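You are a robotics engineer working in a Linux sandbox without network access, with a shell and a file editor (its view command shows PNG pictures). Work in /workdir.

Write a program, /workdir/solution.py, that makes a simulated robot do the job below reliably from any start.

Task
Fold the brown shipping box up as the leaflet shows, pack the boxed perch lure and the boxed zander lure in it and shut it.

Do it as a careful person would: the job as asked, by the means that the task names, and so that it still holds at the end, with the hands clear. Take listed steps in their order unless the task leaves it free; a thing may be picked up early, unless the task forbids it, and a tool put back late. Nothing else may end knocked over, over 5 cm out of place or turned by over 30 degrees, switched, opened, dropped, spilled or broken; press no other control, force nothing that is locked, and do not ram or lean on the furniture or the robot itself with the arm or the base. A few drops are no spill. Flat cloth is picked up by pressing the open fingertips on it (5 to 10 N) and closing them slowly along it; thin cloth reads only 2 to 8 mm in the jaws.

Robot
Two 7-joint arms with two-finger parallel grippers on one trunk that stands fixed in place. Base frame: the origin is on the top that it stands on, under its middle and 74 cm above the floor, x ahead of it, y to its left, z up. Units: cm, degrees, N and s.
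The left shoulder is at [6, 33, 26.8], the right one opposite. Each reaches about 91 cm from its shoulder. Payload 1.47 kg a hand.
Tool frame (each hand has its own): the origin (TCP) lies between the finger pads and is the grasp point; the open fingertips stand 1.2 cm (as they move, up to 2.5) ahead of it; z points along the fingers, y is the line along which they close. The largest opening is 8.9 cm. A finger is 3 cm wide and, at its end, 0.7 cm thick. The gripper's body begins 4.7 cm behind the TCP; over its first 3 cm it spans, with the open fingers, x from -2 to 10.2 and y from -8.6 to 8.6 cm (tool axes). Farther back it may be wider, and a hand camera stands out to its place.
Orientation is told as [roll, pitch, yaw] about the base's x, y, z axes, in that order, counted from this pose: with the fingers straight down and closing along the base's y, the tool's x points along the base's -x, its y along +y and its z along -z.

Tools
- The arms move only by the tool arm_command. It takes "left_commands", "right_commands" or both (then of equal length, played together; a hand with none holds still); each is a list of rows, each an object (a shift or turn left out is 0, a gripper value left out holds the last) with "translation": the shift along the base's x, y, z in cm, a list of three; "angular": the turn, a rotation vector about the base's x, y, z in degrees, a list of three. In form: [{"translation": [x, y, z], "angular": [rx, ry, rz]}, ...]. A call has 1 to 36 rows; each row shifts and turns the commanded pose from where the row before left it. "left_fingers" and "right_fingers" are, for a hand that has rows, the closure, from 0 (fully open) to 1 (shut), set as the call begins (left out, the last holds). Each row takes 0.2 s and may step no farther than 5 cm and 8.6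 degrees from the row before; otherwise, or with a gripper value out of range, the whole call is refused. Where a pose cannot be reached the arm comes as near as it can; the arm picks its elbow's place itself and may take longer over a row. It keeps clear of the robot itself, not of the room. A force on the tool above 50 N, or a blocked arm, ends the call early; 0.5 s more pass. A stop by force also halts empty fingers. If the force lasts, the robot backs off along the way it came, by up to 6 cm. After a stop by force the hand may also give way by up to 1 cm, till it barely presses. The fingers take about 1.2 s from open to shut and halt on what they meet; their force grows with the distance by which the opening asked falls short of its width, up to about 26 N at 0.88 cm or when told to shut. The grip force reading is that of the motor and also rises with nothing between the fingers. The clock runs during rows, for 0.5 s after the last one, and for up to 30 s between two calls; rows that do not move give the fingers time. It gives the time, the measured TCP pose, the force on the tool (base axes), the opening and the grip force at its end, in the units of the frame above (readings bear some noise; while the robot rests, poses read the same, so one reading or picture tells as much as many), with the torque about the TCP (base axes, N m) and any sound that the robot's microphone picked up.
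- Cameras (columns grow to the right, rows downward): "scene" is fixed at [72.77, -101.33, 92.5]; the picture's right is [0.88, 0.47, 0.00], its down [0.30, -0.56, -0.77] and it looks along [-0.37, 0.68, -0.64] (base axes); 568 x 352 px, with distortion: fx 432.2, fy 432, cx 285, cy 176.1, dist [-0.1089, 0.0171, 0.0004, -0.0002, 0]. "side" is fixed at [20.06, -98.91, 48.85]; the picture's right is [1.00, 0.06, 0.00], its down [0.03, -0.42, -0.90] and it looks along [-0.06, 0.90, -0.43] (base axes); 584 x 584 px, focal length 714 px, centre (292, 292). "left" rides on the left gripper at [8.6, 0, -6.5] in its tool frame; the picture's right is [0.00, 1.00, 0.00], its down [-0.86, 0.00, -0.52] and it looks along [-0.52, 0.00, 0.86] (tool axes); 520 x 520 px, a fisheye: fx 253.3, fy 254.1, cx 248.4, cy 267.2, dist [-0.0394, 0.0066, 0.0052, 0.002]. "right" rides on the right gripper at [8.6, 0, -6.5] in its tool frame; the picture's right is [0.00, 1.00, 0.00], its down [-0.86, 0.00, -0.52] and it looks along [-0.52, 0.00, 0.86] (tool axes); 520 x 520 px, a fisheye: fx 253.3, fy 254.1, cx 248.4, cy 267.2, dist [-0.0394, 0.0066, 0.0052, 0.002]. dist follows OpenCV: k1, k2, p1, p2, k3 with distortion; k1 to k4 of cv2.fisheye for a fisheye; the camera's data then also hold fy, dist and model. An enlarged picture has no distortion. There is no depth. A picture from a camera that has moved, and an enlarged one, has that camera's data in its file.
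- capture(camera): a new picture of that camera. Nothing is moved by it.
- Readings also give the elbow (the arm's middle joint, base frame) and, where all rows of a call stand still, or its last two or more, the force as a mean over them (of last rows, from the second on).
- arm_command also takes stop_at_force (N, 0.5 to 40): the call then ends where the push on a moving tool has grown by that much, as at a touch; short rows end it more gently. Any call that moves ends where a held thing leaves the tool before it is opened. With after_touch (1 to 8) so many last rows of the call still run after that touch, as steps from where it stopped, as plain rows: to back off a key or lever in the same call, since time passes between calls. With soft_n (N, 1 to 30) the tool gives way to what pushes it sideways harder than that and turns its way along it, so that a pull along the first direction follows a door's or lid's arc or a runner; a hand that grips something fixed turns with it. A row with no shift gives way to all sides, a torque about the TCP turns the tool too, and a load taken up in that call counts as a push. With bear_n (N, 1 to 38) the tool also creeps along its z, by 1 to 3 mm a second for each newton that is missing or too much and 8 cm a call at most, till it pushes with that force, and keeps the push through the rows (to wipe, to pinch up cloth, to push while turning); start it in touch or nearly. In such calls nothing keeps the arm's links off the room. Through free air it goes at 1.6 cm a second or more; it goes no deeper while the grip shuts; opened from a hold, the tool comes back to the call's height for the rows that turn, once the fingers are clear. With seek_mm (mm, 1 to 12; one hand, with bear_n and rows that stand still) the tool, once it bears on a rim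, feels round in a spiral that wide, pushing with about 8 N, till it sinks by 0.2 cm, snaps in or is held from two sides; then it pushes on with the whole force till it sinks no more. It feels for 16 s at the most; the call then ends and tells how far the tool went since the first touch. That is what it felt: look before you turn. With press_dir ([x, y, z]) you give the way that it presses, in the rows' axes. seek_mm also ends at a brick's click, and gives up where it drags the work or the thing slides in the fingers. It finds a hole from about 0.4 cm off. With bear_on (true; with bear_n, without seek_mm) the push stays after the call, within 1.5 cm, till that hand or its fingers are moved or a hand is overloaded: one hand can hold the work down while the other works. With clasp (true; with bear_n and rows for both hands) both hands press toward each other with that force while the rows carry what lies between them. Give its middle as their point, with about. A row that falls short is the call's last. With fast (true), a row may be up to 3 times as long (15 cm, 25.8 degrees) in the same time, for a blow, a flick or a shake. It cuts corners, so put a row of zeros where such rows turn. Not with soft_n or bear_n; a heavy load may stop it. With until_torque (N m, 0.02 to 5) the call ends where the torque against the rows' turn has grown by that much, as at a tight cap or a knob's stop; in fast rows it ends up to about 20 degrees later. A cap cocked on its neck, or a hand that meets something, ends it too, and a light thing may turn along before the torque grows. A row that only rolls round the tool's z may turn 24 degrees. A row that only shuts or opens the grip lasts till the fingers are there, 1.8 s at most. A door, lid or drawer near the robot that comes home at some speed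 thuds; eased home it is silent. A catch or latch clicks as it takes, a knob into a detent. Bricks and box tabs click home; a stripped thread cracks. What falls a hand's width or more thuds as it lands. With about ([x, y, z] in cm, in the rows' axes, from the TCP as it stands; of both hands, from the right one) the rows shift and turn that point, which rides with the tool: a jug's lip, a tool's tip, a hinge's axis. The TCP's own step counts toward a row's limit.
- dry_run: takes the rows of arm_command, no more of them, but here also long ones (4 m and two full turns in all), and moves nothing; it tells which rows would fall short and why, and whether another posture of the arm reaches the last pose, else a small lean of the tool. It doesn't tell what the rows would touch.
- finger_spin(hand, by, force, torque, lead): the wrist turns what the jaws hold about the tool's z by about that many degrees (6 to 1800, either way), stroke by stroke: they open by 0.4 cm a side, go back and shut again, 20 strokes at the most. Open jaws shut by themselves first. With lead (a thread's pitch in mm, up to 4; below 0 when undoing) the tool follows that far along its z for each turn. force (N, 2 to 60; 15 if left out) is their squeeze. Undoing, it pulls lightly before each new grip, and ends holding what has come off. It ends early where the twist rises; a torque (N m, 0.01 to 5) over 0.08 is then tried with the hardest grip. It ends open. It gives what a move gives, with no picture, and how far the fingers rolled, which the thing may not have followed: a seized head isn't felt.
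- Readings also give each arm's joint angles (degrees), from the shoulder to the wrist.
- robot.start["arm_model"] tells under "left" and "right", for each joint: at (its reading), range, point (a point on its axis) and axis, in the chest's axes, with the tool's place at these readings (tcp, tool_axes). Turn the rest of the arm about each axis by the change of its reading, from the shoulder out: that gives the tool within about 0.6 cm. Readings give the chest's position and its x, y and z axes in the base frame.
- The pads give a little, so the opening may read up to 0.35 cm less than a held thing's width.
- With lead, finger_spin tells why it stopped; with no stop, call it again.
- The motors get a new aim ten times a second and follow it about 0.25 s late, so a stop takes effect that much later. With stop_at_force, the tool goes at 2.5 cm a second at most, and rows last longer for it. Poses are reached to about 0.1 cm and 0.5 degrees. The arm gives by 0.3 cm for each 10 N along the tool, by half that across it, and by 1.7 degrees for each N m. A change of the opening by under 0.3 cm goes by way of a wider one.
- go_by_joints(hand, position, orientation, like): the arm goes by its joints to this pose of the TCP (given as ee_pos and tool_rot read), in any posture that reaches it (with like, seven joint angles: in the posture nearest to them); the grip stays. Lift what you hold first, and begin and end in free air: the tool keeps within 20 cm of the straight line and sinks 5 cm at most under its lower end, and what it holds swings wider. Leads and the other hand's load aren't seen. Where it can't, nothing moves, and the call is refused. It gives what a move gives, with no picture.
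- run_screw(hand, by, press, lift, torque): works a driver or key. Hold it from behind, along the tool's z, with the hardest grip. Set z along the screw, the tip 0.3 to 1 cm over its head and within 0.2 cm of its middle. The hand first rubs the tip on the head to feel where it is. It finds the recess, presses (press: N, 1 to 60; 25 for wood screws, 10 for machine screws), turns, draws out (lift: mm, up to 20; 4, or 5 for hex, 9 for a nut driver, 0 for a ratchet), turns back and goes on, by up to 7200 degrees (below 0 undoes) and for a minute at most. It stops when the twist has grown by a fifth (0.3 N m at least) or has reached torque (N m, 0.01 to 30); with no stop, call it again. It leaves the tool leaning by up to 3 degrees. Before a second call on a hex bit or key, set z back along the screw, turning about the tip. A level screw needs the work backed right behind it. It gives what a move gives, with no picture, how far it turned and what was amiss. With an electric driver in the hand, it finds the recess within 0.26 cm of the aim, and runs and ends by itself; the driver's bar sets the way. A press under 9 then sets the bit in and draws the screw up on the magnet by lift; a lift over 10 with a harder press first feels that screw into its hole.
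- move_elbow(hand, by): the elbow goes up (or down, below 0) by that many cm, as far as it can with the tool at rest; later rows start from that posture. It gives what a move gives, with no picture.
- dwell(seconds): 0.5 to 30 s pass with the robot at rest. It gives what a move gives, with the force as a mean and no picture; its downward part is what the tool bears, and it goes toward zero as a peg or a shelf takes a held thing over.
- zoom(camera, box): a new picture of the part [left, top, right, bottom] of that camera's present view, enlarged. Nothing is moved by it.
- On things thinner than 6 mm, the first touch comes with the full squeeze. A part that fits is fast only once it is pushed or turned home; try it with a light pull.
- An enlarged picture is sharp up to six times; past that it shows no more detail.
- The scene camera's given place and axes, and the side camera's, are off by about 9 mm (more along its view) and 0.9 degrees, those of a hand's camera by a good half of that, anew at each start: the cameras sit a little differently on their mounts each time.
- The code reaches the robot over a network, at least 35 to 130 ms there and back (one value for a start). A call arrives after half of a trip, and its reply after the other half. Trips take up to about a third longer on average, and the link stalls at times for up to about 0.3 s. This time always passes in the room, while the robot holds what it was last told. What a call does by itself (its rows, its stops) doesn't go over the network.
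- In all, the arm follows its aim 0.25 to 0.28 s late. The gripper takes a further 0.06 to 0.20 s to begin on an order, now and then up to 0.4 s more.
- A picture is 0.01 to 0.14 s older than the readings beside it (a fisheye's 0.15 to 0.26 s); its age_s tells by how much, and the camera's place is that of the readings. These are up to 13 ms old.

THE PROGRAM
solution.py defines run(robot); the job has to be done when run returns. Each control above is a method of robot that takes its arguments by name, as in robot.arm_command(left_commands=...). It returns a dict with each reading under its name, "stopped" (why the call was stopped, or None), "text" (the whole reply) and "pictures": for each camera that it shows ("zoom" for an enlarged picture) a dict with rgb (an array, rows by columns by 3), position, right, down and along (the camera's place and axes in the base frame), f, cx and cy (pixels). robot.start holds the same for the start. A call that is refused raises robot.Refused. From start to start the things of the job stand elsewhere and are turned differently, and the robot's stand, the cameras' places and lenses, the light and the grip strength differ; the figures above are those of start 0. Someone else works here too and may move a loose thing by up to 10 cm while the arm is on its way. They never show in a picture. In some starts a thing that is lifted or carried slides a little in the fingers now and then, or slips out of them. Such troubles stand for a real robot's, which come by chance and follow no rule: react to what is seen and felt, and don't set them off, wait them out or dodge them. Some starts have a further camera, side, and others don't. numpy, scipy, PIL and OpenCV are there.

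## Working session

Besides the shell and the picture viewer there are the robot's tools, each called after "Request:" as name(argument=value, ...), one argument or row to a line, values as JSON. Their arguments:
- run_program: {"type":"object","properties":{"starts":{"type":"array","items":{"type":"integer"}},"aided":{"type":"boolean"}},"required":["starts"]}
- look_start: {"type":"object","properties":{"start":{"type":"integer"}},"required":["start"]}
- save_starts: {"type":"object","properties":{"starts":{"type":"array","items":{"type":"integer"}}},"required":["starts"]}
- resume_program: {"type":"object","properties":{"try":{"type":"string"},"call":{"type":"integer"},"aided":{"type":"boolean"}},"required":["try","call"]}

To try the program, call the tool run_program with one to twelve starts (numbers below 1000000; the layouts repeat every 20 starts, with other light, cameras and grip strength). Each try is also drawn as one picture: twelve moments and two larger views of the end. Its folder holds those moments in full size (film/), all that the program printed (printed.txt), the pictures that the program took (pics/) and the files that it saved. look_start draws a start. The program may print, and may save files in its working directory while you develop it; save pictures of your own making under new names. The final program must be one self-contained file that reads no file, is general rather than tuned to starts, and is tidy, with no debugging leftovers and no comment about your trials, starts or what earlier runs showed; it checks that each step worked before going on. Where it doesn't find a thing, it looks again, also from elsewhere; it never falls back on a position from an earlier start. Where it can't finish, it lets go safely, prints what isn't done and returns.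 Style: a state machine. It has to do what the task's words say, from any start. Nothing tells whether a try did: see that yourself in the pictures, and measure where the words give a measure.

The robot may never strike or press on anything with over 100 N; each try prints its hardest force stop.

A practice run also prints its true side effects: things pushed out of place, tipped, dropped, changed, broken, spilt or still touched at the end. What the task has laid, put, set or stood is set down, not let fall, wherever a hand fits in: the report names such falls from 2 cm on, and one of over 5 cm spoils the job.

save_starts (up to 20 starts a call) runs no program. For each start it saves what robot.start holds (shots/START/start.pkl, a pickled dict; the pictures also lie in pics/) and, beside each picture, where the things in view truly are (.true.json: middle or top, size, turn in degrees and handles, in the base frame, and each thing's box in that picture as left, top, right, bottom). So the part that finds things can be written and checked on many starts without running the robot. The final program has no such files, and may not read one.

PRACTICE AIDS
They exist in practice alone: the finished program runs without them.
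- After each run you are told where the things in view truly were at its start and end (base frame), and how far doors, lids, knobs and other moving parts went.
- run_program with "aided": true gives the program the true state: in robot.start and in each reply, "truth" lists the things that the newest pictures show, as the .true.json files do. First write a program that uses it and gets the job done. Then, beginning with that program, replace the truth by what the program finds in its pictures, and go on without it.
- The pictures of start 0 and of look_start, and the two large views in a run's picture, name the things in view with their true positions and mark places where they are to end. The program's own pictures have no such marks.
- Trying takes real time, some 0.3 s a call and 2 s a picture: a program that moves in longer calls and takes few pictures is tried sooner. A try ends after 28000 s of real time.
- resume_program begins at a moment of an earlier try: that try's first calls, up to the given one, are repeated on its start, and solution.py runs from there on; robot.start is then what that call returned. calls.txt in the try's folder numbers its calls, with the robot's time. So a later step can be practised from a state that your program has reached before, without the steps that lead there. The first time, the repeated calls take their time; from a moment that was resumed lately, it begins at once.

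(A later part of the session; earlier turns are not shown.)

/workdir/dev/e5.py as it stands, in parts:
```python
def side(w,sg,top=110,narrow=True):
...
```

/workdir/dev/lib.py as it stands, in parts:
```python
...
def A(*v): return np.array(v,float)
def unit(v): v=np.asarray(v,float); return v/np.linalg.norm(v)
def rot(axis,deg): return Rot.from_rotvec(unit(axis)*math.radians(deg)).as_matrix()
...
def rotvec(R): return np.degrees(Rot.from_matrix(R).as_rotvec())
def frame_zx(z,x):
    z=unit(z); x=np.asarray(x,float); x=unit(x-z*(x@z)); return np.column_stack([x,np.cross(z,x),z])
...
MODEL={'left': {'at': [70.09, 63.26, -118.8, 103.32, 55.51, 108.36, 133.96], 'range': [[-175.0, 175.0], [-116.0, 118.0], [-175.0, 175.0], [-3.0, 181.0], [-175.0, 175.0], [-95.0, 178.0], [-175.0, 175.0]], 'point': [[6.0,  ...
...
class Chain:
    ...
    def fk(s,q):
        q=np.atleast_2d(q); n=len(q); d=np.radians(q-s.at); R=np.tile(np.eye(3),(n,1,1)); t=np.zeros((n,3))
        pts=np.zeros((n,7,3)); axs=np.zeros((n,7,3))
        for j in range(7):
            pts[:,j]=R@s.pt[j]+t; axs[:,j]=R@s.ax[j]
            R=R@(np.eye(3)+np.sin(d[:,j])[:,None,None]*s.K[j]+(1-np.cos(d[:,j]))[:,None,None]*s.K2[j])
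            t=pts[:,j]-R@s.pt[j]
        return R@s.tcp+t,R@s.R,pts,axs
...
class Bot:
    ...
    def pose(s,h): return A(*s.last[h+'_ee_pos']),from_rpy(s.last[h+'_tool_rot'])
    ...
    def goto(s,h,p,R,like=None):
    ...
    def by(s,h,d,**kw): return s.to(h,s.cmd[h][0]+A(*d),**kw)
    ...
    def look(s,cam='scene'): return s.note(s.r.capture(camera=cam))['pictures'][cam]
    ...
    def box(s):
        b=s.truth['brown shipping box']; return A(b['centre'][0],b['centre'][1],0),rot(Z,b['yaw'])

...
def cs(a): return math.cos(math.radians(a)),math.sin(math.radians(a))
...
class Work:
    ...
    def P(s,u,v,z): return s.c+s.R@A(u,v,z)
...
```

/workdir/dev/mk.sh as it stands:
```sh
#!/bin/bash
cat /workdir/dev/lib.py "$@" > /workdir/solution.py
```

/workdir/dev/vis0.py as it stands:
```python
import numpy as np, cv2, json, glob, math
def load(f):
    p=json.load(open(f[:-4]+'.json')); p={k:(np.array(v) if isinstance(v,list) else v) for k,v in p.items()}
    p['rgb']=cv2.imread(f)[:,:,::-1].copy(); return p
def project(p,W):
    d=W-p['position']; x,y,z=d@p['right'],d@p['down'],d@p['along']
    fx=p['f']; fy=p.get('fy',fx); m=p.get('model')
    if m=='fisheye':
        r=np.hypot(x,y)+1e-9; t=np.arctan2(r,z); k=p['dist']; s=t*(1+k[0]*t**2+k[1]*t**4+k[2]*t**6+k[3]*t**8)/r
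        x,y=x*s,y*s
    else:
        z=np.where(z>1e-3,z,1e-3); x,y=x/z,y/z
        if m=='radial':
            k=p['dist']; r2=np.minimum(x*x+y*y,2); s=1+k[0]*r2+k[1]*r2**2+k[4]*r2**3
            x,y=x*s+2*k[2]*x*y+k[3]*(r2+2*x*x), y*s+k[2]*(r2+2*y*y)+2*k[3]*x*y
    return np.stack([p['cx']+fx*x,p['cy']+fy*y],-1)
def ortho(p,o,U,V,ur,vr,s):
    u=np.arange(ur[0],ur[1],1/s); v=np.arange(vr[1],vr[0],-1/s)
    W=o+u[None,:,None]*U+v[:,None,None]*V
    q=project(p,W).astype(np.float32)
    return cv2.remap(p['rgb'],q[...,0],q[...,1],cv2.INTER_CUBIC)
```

View /workdir/tmp/a.png

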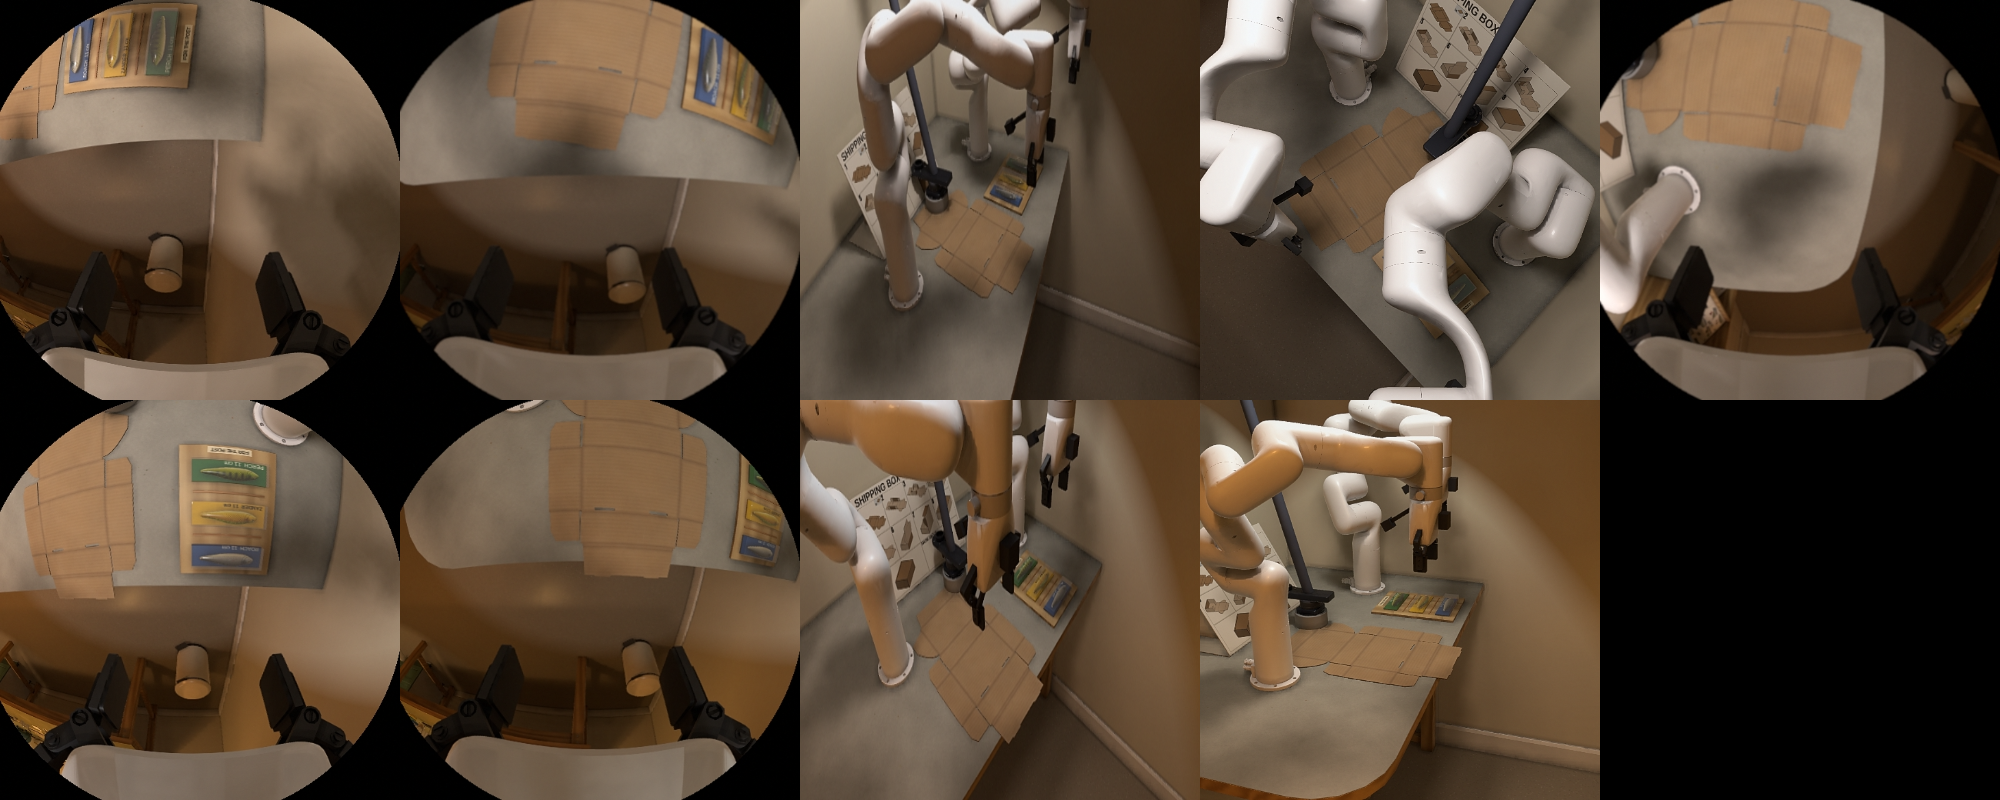

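```bash
cd /workdir
python3 - <<'E'
import cv2,numpy as np,glob
ims=[]
for n in (10,5):
    r=[cv2.imread(f'runs/041_start{n}/pics/{k}.png') for k in('004_left','005_right','009_left','015_right') ] if n==10 else [cv2.imread(f) for f in sorted(glob.glob(f'runs/041_start{n}/pics/*.png')) if '000' not in f][:4]
    ims.append(np.hstack([x for x in r if x is not None]))
print([i.shape for i in ims]); cv2.imwrite('tmp/a.png',cv2.resize(np.vstack(ims),None,fx=.9,fy=.9,interpolation=cv2.INTER_AREA))
E
ls runs/041_start10/pics runs/041_start5/pics | tr '\n' ' '
```

```text
[(520, 2080, 3), (520, 2080, 3)]
runs/041_start10/pics: 000_left.json 000_left.png 000_right.json 000_right.png 000_scene.json 000_scene.png 000_side.json 000_side.png 004_left.json 004_left.png 005_right.json 005_right.png 009_left.json 009_left.png 010_right.json 010_right.png 014_left.json 014_left.png 015_right.json 015_right.png  runs/041_start5/pics: 000_left.json 000_left.png 000_right.json 000_right.png 000_scene.json 000_scene.png 000_side.json 000_side.png 004_left.json 004_left.png 005_right.json 005_right.png 009_left.json 009_left.png 010_right.json 010_right.png 014_left.json 014_left.png 015_right.json 015_right.png 
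```

View /workdir/tmp/a.png

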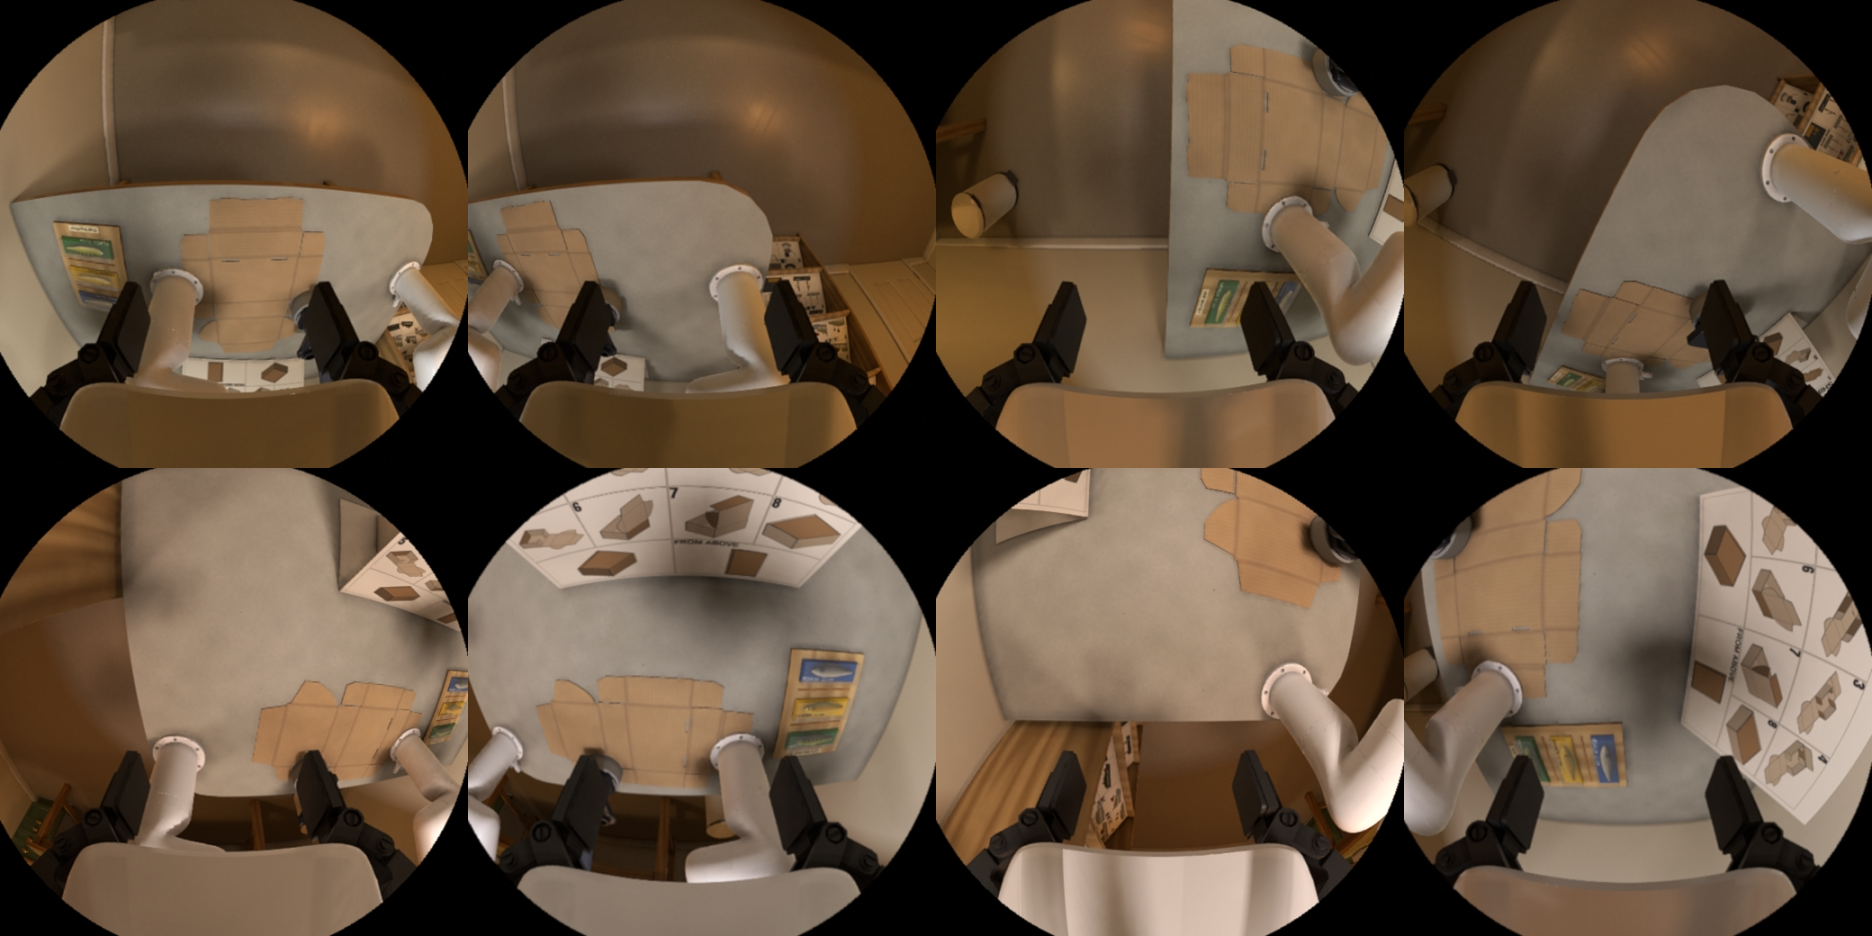

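```bash
cd /workdir; cat > dev/ik.py <<'E'
SIDE={'left':1,'right':-1}
def dot(a,b): return (a*b).sum(-1)
def nrm(a): return a/np.sqrt(dot(a,a)+1e-12)[...,None]
def ik(h,p,R,swivel,flip=1,fam=1):
    S=A(6,33*SIDE[h],26.8); zt,xt=R[...,2],R[...,0]; F=p-24.7*zt-S
    W=F-flip*7.6*nrm(F*A(1,1,0)); c,s=cs(swivel*SIDE[h])
    for _ in range(8):
        d2=dot(W,W); g=np.arccos(np.clip((d2-29.77**2-35.12**2)/(2*29.77*35.12),-1,1)); q4=g+math.radians(22.91)
        de=math.radians(10.16)+np.arctan2(35.12*np.sin(g),29.77+35.12*np.cos(g))
        l=nrm(W); y0=nrm(np.cross(Z,l)); y=c*y0+s*np.cross(l,y0); m=np.cross(l,y)
        a5=l*np.cos(de-q4)[...,None]+m*np.sin(de-q4)[...,None]
        y6=flip*nrm(np.cross(a5,zt)); x6=np.cross(y6,zt); W=F+7.6*x6
    z3=l*np.cos(de)[...,None]+m*np.sin(de)[...,None]
    q1=np.arctan2(fam*z3[...,1],fam*z3[...,0]); y2=np.stack([-np.sin(q1),np.cos(q1),0*q1],-1)
    k=-SIDE[h]
    return np.degrees(np.stack([k*q1,fam*np.arccos(z3[...,2]),k*np.arctan2(-dot(y,np.cross(y2,z3)),dot(y,y2)),q4,k*np.arctan2(-dot(y6,np.cross(y,a5)),dot(y6,y)),flip*np.arccos(dot(a5,zt)),k*np.arctan2(-dot(xt,y6),-dot(xt,x6))],-1))
def swiv(b,h):
    q=A(*b.last[h+'_joint angles']); P,Q,pts,axs=b.kin[h].fk(q); l=unit(pts[0,4]-pts[0,0]); y0=unit(np.cross(Z,l)); y=axs[0,3]
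    return SIDE[h]*math.degrees(math.atan2(y@np.cross(l,y0),y@y0))
E
cat > dev/e26.py <<'E'
def run(robot):
    b=Bot(robot); h='left'
    def sh(t): print(t,b.pose(h)[0],b.last[h+'_joint angles'],'elb',b.last[h+'_elbow'],'sw %.0f'%swiv(b,h),b.last['clock'])
    b.goto('right',A(35,-22,28),frame_zx(-Z,X))
    for sw,fam in((28,-1),(28,1)):
        p=A(30,12,14); R=frame_zx(-Z,Y); q=ik(h,p,R,sw,1,fam); print('plan',q); b.goto(h,p,R,q); sh('goto')
        for d in((0,0,-8),(0,-14,0),(0,14,0),(10,0,0),(-10,0,8)): b.by(h,A(*d),step=0.5); sh('row')
    b.goto(h,A(30,5,25),frame_zx(-Z,X)); b.look(h)
    Q=rot(Y,35)@frame_zx(-Z,X); b.goto(h,A(22,8,22),Q); b.look(h)
    Q=rot(Z,45)@rot(Y,45)@frame_zx(-Z,X); b.goto(h,A(20,14,22),Q); b.look(h)
    b.goto(h,A(40,45,25),frame_zx(-Z,X))
    for r,sw in((20,25),(17,25),(17,-25)):
        p=A(6+r*.6,33+r*.8,14); R=frame_zx(-Z,A(.6,.8,0)+A(.8,-.6,0)*1.5); q=ik(h,p,R,sw,-1,-1); print('plan',q)
        try: b.goto(h,p,R,q); sh('goto')
        except robot.Refused as e: print(e); continue
        b.by(h,-7*Z,step=1); sh('down'); b.look(); b.by(h,9*Z,step=1); sh('up')
E
python3 - <<'E'
import sys; sys.path.insert(0,'dev')
from lib import *
exec(open('dev/ik.py').read())
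for h in MODEL:
    c=Chain(MODEL[h],A(0,0,26.8))
    for sw,fl,fam in((0,1,-1),(28,1,-1),(28,1,1),(25,-1,-1)):
        p=A(30,12*SIDE[h],14); R=rot(X,10)@frame_zx(-Z,Y); q=ik(h,p,R,sw,fl,fam); P,Q,pts,axs=c.fk(q); print(h,q,P[0]-p,rotvec(Q[0]@R.T),pts[0,3])
E
dev/mk.sh dev/ik.py dev/e26.py
```

```text
left [ 45.46 -16.64   0.   148.4   -8.48  55.69 140.7 ] [-0.02  0.02  0.01] [0.   0.01 0.01] [ 3.64 35.4  56.38]
left [-13.38 -30.72  57.46 147.75  20.9   58.47 116.25] [-0.02  0.01  0.01] [-0.    0.01  0.01] [-5.19 25.79 53.43]
left [ 166.62   30.72 -122.54  147.75   20.9    58.47  116.25] [-0.    0.01  0.02] [-0.    0.01  0.01] [-5.18 25.79 53.44]
left [ -77.93  -26.04  111.36  119.53 -161.14  -57.85  -66.78] [0.   0.   0.01] [-0.   -0.    0.01] [ 7.73 17.71 52.29]
right [ 37.16 -27.07   0.   159.87  12.    41.74 -61.43] [-0.01 -0.    0.02] [-0.    0.01 -0.01] [ -0.9  -38.23  55.28]
right [ -7.55 -36.58  44.88 157.22  43.22  53.3  -85.21] [-0.01 -0.    0.02] [ 0.    0.01 -0.01] [ -7.87 -27.43  52.55]
right [ 172.45   36.58 -135.12  157.22   43.22   53.3   -85.21] [-0.01  0.01  0.02] [ 0.  0. -0.] [ -7.87 -27.42  52.55]
right [ -66.34  -23.82   84.86  134.22 -136.91  -53.25   80.57] [-0.01 -0.    0.02] [ 0.01  0.   -0.01] [  6.21 -20.46  53.8 ]
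```

Request:
run_program(
  starts=[17],
  aided=true,
)

```text
start 17: the program ran to its end; ended at 86 s after 29 calls; force stops 0; side effects: none; picture: runs/042_start17/film.png
truly, at the start (base frame, cm): brown shipping box middle [18.7, 4.0, 0.2], turned 140.0 degrees; boxed perch lure middle [36.3, 44.1, 1.9], turned 76.0 degrees; brown shipping box inside top [18.6, 3.8, 0.3], turned 140.0 degrees; boxed zander lure middle [27.9, 46.1, 1.9], turned 76.0 degrees; brown shipping box left front ear middle [34.2, 3.0, 0.2], turned to -0.0 degrees (shut 90.0, open 0.0); order board middle [28.7, 45.9, 0.6], turned 76.0 degrees; brown shipping box left side middle [28.3, -4.1, 0.2], turned to -0.0 degrees (shut 90.0, open 0.0); boxed roach lure middle [19.6, 48.1, 1.9], turned 76.0 degrees; brown shipping box inner wall middle [29.3, 16.5, 0.2], turned to 0.0 degrees (shut 90.0, open 0.0); brown shipping box wall top middle [27.2, 14.0, 0.2], turned to 0.0 degrees (shut 90.0, open 0.0); brown shipping box front wall middle [25.0, 11.4, 0.2], turned to -0.0 degrees (shut 90.0, open 0.0); brown shipping box left back ear middle [22.3, -11.1, 0.2], turned to 0.0 degrees (shut 90.0, open 0.0); brown shipping box right front ear middle [15.2, 19.1, 0.2], turned to -0.0 degrees (shut 90.0, open 0.0)
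truly, at the end (base frame, cm): brown shipping box middle [18.7, 4.0, 0.2], turned 140.0 degrees; boxed perch lure middle [36.3, 44.1, 1.9], turned 76.0 degrees; brown shipping box inside top [18.6, 3.8, 0.3], turned 140.0 degrees; boxed zander lure middle [27.9, 46.1, 1.9], turned 76.0 degrees; boxed roach lure middle [19.6, 48.1, 1.9], turned 76.0 degrees; order board middle [28.7, 45.9, 0.6], turned 76.0 degrees; brown shipping box right front ear middle [15.2, 19.1, 0.2], turned to -0.0 degrees (shut 90.0, open 0.0); brown shipping box left back ear middle [22.3, -11.1, 0.2], turned to 0.0 degrees (shut 90.0, open 0.0); brown shipping box left side middle [28.3, -4.1, 0.2], turned to -0.0 degrees (shut 90.0, open 0.0); brown shipping box left lid wing middle [14.9, -17.9, 0.2], turned to 0.0 degrees (shut 90.0, open 0.0); brown shipping box inner wall middle [29.3, 16.5, 0.2], turned to 0.0 degrees (shut 90.0, open 0.0); brown shipping box left front ear middle [34.2, 3.0, 0.2], turned to -0.0 degrees (shut 90.0, open 0.0); brown shipping box wall top middle [27.2, 14.0, 0.2], turned to 0.0 degrees (shut 90.0, open 0.0); brown shipping box right side middle [9.2, 12.0, 0.2], turned to -0.0 degrees (shut 90.0, open 0.0); brown shipping box front wall middle [25.0, 11.4, 0.2], turned to -0.0 degrees (shut 90.0, open 0.0); brown shipping box back wall middle [12.5, -3.5, 0.2], turned to -0.0 degrees (shut 90.0, open 0.0)
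truly, parts that move: brown shipping box left front ear turns from 90 (shut) to 0 (open) degrees: -0 at the start, -0 to -0 on the way, -0 at the end; brown shipping box left side turns from 90 (shut) to 0 (open) degrees: -0 at the start, -0 to -0 on the way, -0 at the end; brown shipping box inner wall turns from 90 (shut) to 0 (open) degrees: 0 at the start, 0 to 0 on the way, 0 at the end; brown shipping box wall top turns from 90 (shut) to 0 (open) degrees: 0 at the start, 0 to 0 on the way, 0 at the end; brown shipping box front wall turns from 90 (shut) to 0 (open) degrees: -0 at the start, -0 to -0 on the way, -0 at the end; brown shipping box left back ear turns from 90 (shut) to 0 (open) degrees: 0 at the start, 0 to 0 on the way, 0 at the end; brown shipping box right front ear turns from 90 (shut) to 0 (open) degrees: -0 at the start, -0 to -0 on the way, -0 at the end; brown shipping box left lid wing turns from 90 (shut) to 0 (open) degrees: 0 at the start, 0 to 0 on the way, 0 at the end
plan [ -8.91 -33.74  49.84 152.88  31.31  54.77 106.34]
goto [30.   11.95 13.97] [-8.5, -33.2, 49.7, 152.8, 30.5, 54.4, 107.1] elb [-6.35, 27.22, 53.31] sw 27 5.5
row [29.92 12.    5.99] [-16.2, -17.4, 62.4, 158.1, 28.5, 33.5, 110.8] elb [1.21, 26.55, 55.34] sw 16 9.3
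row [30.   -1.96  5.93] [-61.1, -19.0, 117.8, 136.9, 28.1, 37.4, 125.2] elb [4.28, 20.45, 53.45] sw 17 15.5
row [30.   12.03  6.08] [-16.0, -17.5, 62.0, 158.1, 28.4, 33.7, 110.8] elb [0.81, 26.92, 55.31] sw 16 21.7
row [39.92 11.93  6.  ] [-31.4, 10.1, 62.0, 142.9, -16.6, 33.4, 134.3] elb [14.81, 33.32, 55.16] sw -9 26.3
row [30.15 12.06 14.01] [-10.9, -34.7, 51.6, 152.6, 32.6, 55.3, 105.2] elb [-6.71, 26.26, 52.78] sw 30 32.1
plan [ 171.09   33.74 -130.16  152.88   31.31   54.77  106.34]
goto [29.97 11.98 13.97] [166.2, 37.2, -125.6, 152.5, 35.9, 57.0, 102.9] elb [-7.64, 25.3, 52.04] sw 33 36.4
row [29.96 11.86  5.96] [150.6, 29.7, -102.7, 156.0, 46.8, 41.5, 97.6] elb [-3.49, 22.24, 52.66] sw 29 40.2
row [29.92 -2.02  6.04] [130.6, 33.1, -74.8, 134.9, 46.8, 46.1, 112.2] elb [-1.16, 16.69, 50.58] sw 32 46.4
row [29.91 12.05  5.98] [151.1, 29.7, -103.2, 156.3, 46.9, 41.4, 97.4] elb [-3.38, 22.13, 52.74] sw 29 52.6
row [39.97 11.99  5.99] [110.9, 24.0, -77.1, 141.1, 38.2, 39.9, 93.9] elb [6.1, 19.26, 52.91] sw 24 57.2
row [30.05 11.96 14.1 ] [159.9, 42.9, -120.6, 151.5, 41.8, 61.3, 97.9] elb [-9.53, 22.73, 50.0] sw 40 63.0
plan [-120.86  -30.04   50.28  150.89 -151.21  -53.08   83.87]
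goto [17.97 48.99 13.97] [-120.0, -29.7, 49.7, 151.0, -151.6, -52.7, 84.4] elb [15.28, 25.15, 53.64] sw 25 75.7
down [18.13 48.97  6.96] [-130.4, -17.4, 66.1, 154.6, -152.2, -35.7, 88.4] elb [14.14, 31.15, 55.42] sw 16 77.7
up [18.07 48.98 15.98] [-118.9, -32.1, 47.3, 149.2, -152.3, -56.9, 84.6] elb [15.45, 23.94, 53.57] sw 26 80.2
plan [-113.86  -34.5    41.61  156.36 -152.36  -54.19   82.13]
goto [16.21 46.6  13.96] [-115.0, -35.4, 42.2, 156.7, -151.4, -54.4, 80.7] elb [15.04, 22.04, 53.02] sw 26 81.1
down [16.23 46.61  7.  ] [-114.2, -19.3, 49.2, 160.2, -154.4, -35.2, 88.9] elb [12.07, 28.82, 55.28] sw 15 83.4
up [16.17 46.68 15.93] [-95.8, -29.7, 29.3, 153.2, -162.7, -54.2, 96.7] elb [9.71, 22.89, 54.46] sw 16 86.3
plan [  7.6  -34.5  -41.61 156.36 152.36 -54.19 165.25]
it found no way there; nothing moved
```

```bash
cd /workdir; python3 - <<'E'
import sys; sys.path.insert(0,'dev')
from lib import *
c=Chain(MODEL['left'],A(0,0,26.8))
def follow(q,p1,w=np.ones(7),n=28):
    q=A(*q)[None]; P0,R,_,_=c.fk(q)
    for t in np.linspace(0,1,n)[1:].tolist()+[1,1]:
        p=P0[0]+(p1-P0[0])*t; P,Q,pts,axs=c.fk(q)
        e=np.c_[p-P,20*Rot.from_matrix(R@Q.transpose(0,2,1)).as_rotvec()][0]
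        J=np.concatenate([np.cross(axs,P[:,None]-pts),20*axs],2)[0].T
        q=q+np.degrees(w*(J.T@np.linalg.solve((J*w)@J.T+0.01*np.eye(6),e)))
    return q[0]
D=[([-8.5,-33.2,49.7,152.8,30.5,54.4,107.1],[(30,12,6),(30,-2,6),(30,12,6),(40,12,6),(30,12,14)],[[-16.2,-17.4,62.4,158.1,28.5,33.5,110.8],[-61.1,-19.0,117.8,136.9,28.1,37.4,125.2],[-16.0,-17.5,62.0,158.1,28.4,33.7,110.8],[-31.4,10.1,62.0,142.9,-16.6,33.4,134.3],[-10.9,-34.7,51.6,152.6,32.6,55.3,105.2]]),
([166.2,37.2,-125.6,152.5,35.9,57.0,102.9],[(30,12,6),(30,-2,6),(30,12,6),(40,12,6),(30,12,14)],[[150.6,29.7,-102.7,156.0,46.8,41.5,97.6],[130.6,33.1,-74.8,134.9,46.8,46.1,112.2],[151.1,29.7,-103.2,156.3,46.9,41.4,97.4],[110.9,24.0,-77.1,141.1,38.2,39.9,93.9],[159.9,42.9,-120.6,151.5,41.8,61.3,97.9]]),
([-120.0,-29.7,49.7,151.0,-151.6,-52.7,84.4],[(18,49,7),(18,49,16)],[[-130.4,-17.4,66.1,154.6,-152.2,-35.7,88.4],[-118.9,-32.1,47.3,149.2,-152.3,-56.9,84.6]])]
for q,ps,qs in D:
    for p,qq in zip(ps,qs):
        print(follow(q,A(*p)),A(*qq)); q=qq
    print()
E
python3 - <<'E'
import cv2,numpy as np,glob
fs=[f for f in sorted(glob.glob('/workdir/runs/042_start17/pics/*.png')) if '000' not in f]; print(fs)
r=[cv2.imread(f) for f in fs[:4]]; r[3]=cv2.resize(r[3],(839,520))
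cv2.imwrite('/workdir/tmp/a.png',np.vstack([np.hstack([r[0],r[1],np.zeros((520,319,3),'u1')]),np.hstack([r[2],r[3]])]))
E
```

```text
[-16.84 -17.46  63.   157.94  28.29  33.63 110.83] [-16.2 -17.4  62.4 158.1  28.5  33.5 110.8]
[-62.61 -18.07 119.28 136.95  26.52  37.04 126.28] [-61.1 -19.  117.8 136.9  28.1  37.4 125.2]
[-16.04 -17.18  62.08 158.1   28.11  33.34 111.05] [-16.  -17.5  62.  158.1  28.4  33.7 110.8]
[-32.46  10.74  62.78 142.7  -17.6   33.65 134.9 ] [-31.4  10.1  62.  142.9 -16.6  33.4 134.3]
[-10.27 -34.6   51.19 152.74  32.38  55.28 105.64] [-10.9 -34.7  51.6 152.6  32.6  55.3 105.2]

[ 156.55   22.25 -109.48  157.31   37.06   36.33  104.48] [ 150.6   29.7 -102.7  156.    46.8   41.5   97.6]
[130.41  33.21 -74.77 134.81  46.99  46.27 112.  ] [130.6  33.1 -74.8 134.9  46.8  46.1 112.2]
[ 151.08   29.17 -103.25  156.22   46.09   40.99   97.96] [ 151.1   29.7 -103.2  156.3   46.9   41.4   97.4]
[111.08  24.7  -77.34 140.96  39.22  40.22  93.16] [110.9  24.  -77.1 141.1  38.2  39.9  93.9]
[ 160.38   42.26 -120.88  151.64   41.34   60.92   98.3 ] [ 159.9   42.9 -120.6  151.5   41.8   61.3   97.9]

[-130.22  -17.32   65.52  154.67 -152.36  -35.77   88.11] [-130.4  -17.4   66.1  154.6 -152.2  -35.7   88.4]
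[-118.97  -32.07   47.17  149.15 -152.37  -56.95   84.46] [-118.9  -32.1   47.3  149.2 -152.3  -56.9   84.6]

['/workdir/runs/042_start17/pics/023_left.png', '/workdir/runs/042_start17/pics/025_left.png', '/workdir/runs/042_start17/pics/028_left.png', '/workdir/runs/042_start17/pics/033_scene.png', '/workdir/runs/042_start17/pics/038_scene.png']
```

View /workdir/tmp/a.png

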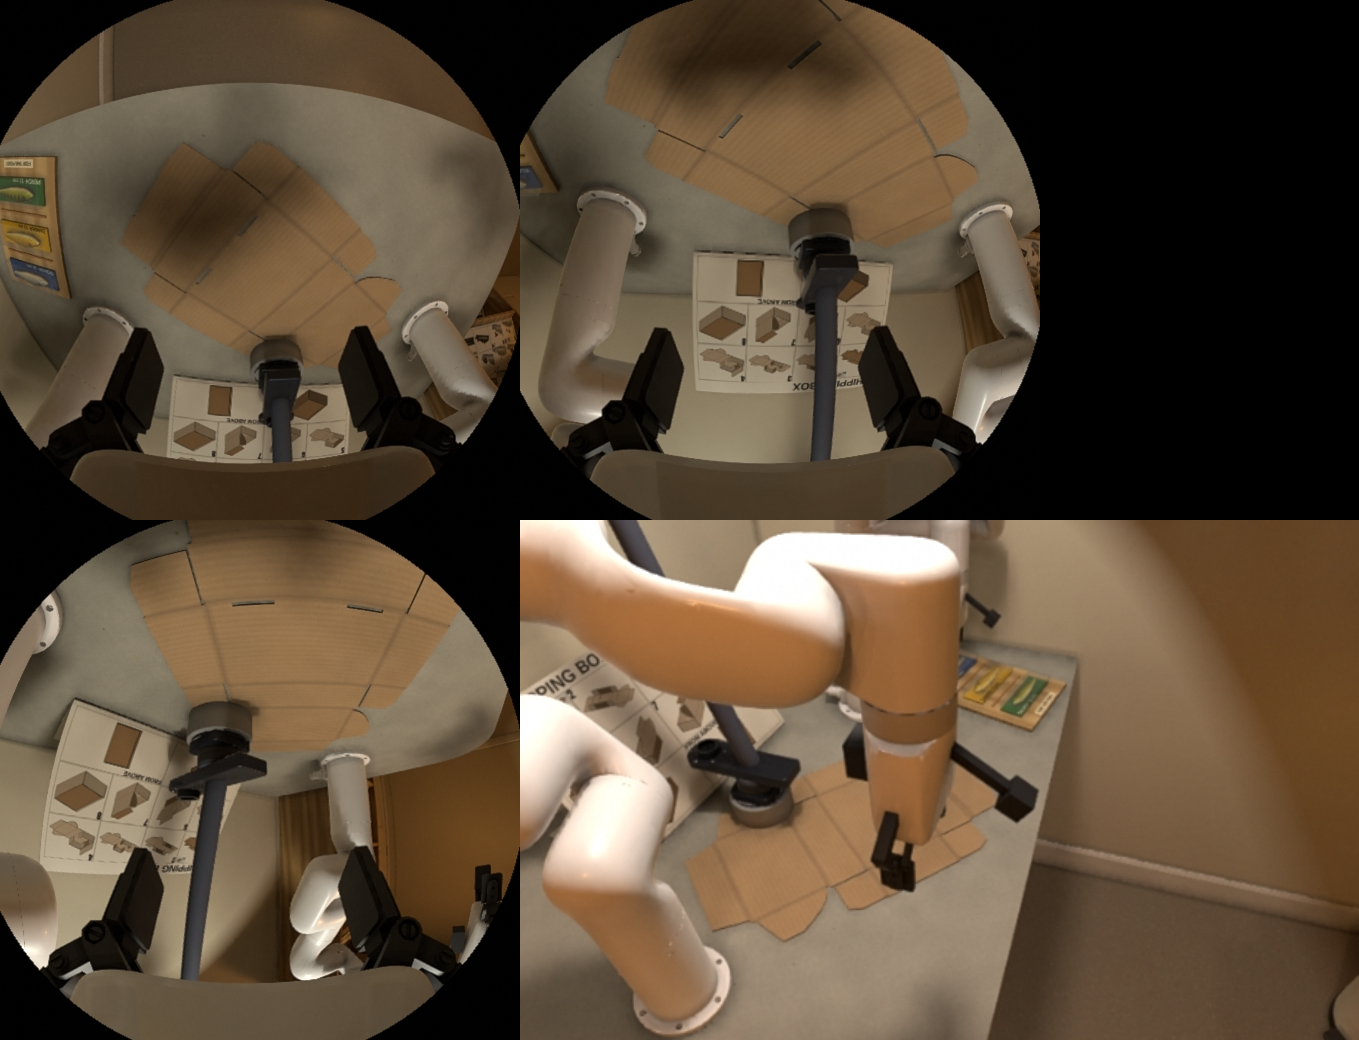

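```bash
cd /workdir; python3 - <<'E'
import sys; sys.path.insert(0,'dev')
from vis0 import *
out=[]
for f,box in(('023_left',(220,310,340,470)),('025_left',(240,190,360,350)),('028_left',(160,170,280,330)),('033_scene',(100,100,220,260))):
    p=load(f'runs/042_start17/pics/{f}.png'); k=4
    im=cv2.resize(np.clip(p['rgb'][box[1]:box[3],box[0]:box[2],::-1]*1.7,0,255).astype('u1'),None,fx=k,fy=k,interpolation=cv2.INTER_CUBIC)
    def dr(P,c): cv2.polylines(im,[((project(p,np.array(P,float))-box[:2])*k).astype('i4')],True,c,1)
    t=np.linspace(0,6.28,30)
    for r,z in((4.7,0),(4.7,4),(1.8,12),(1.8,25)): dr(np.c_[r*np.cos(t),r*np.sin(t),0*t+z],(0,255,0))
    for z in(9,11): dr([(-9,-2.5,z),(7,-2.5,z),(7,2.5,z),(-9,2.5,z)],(0,0,255))
    out.append(im)
cv2.imwrite('tmp/a.png',np.hstack(out))
E
```

```text
(no output)
```

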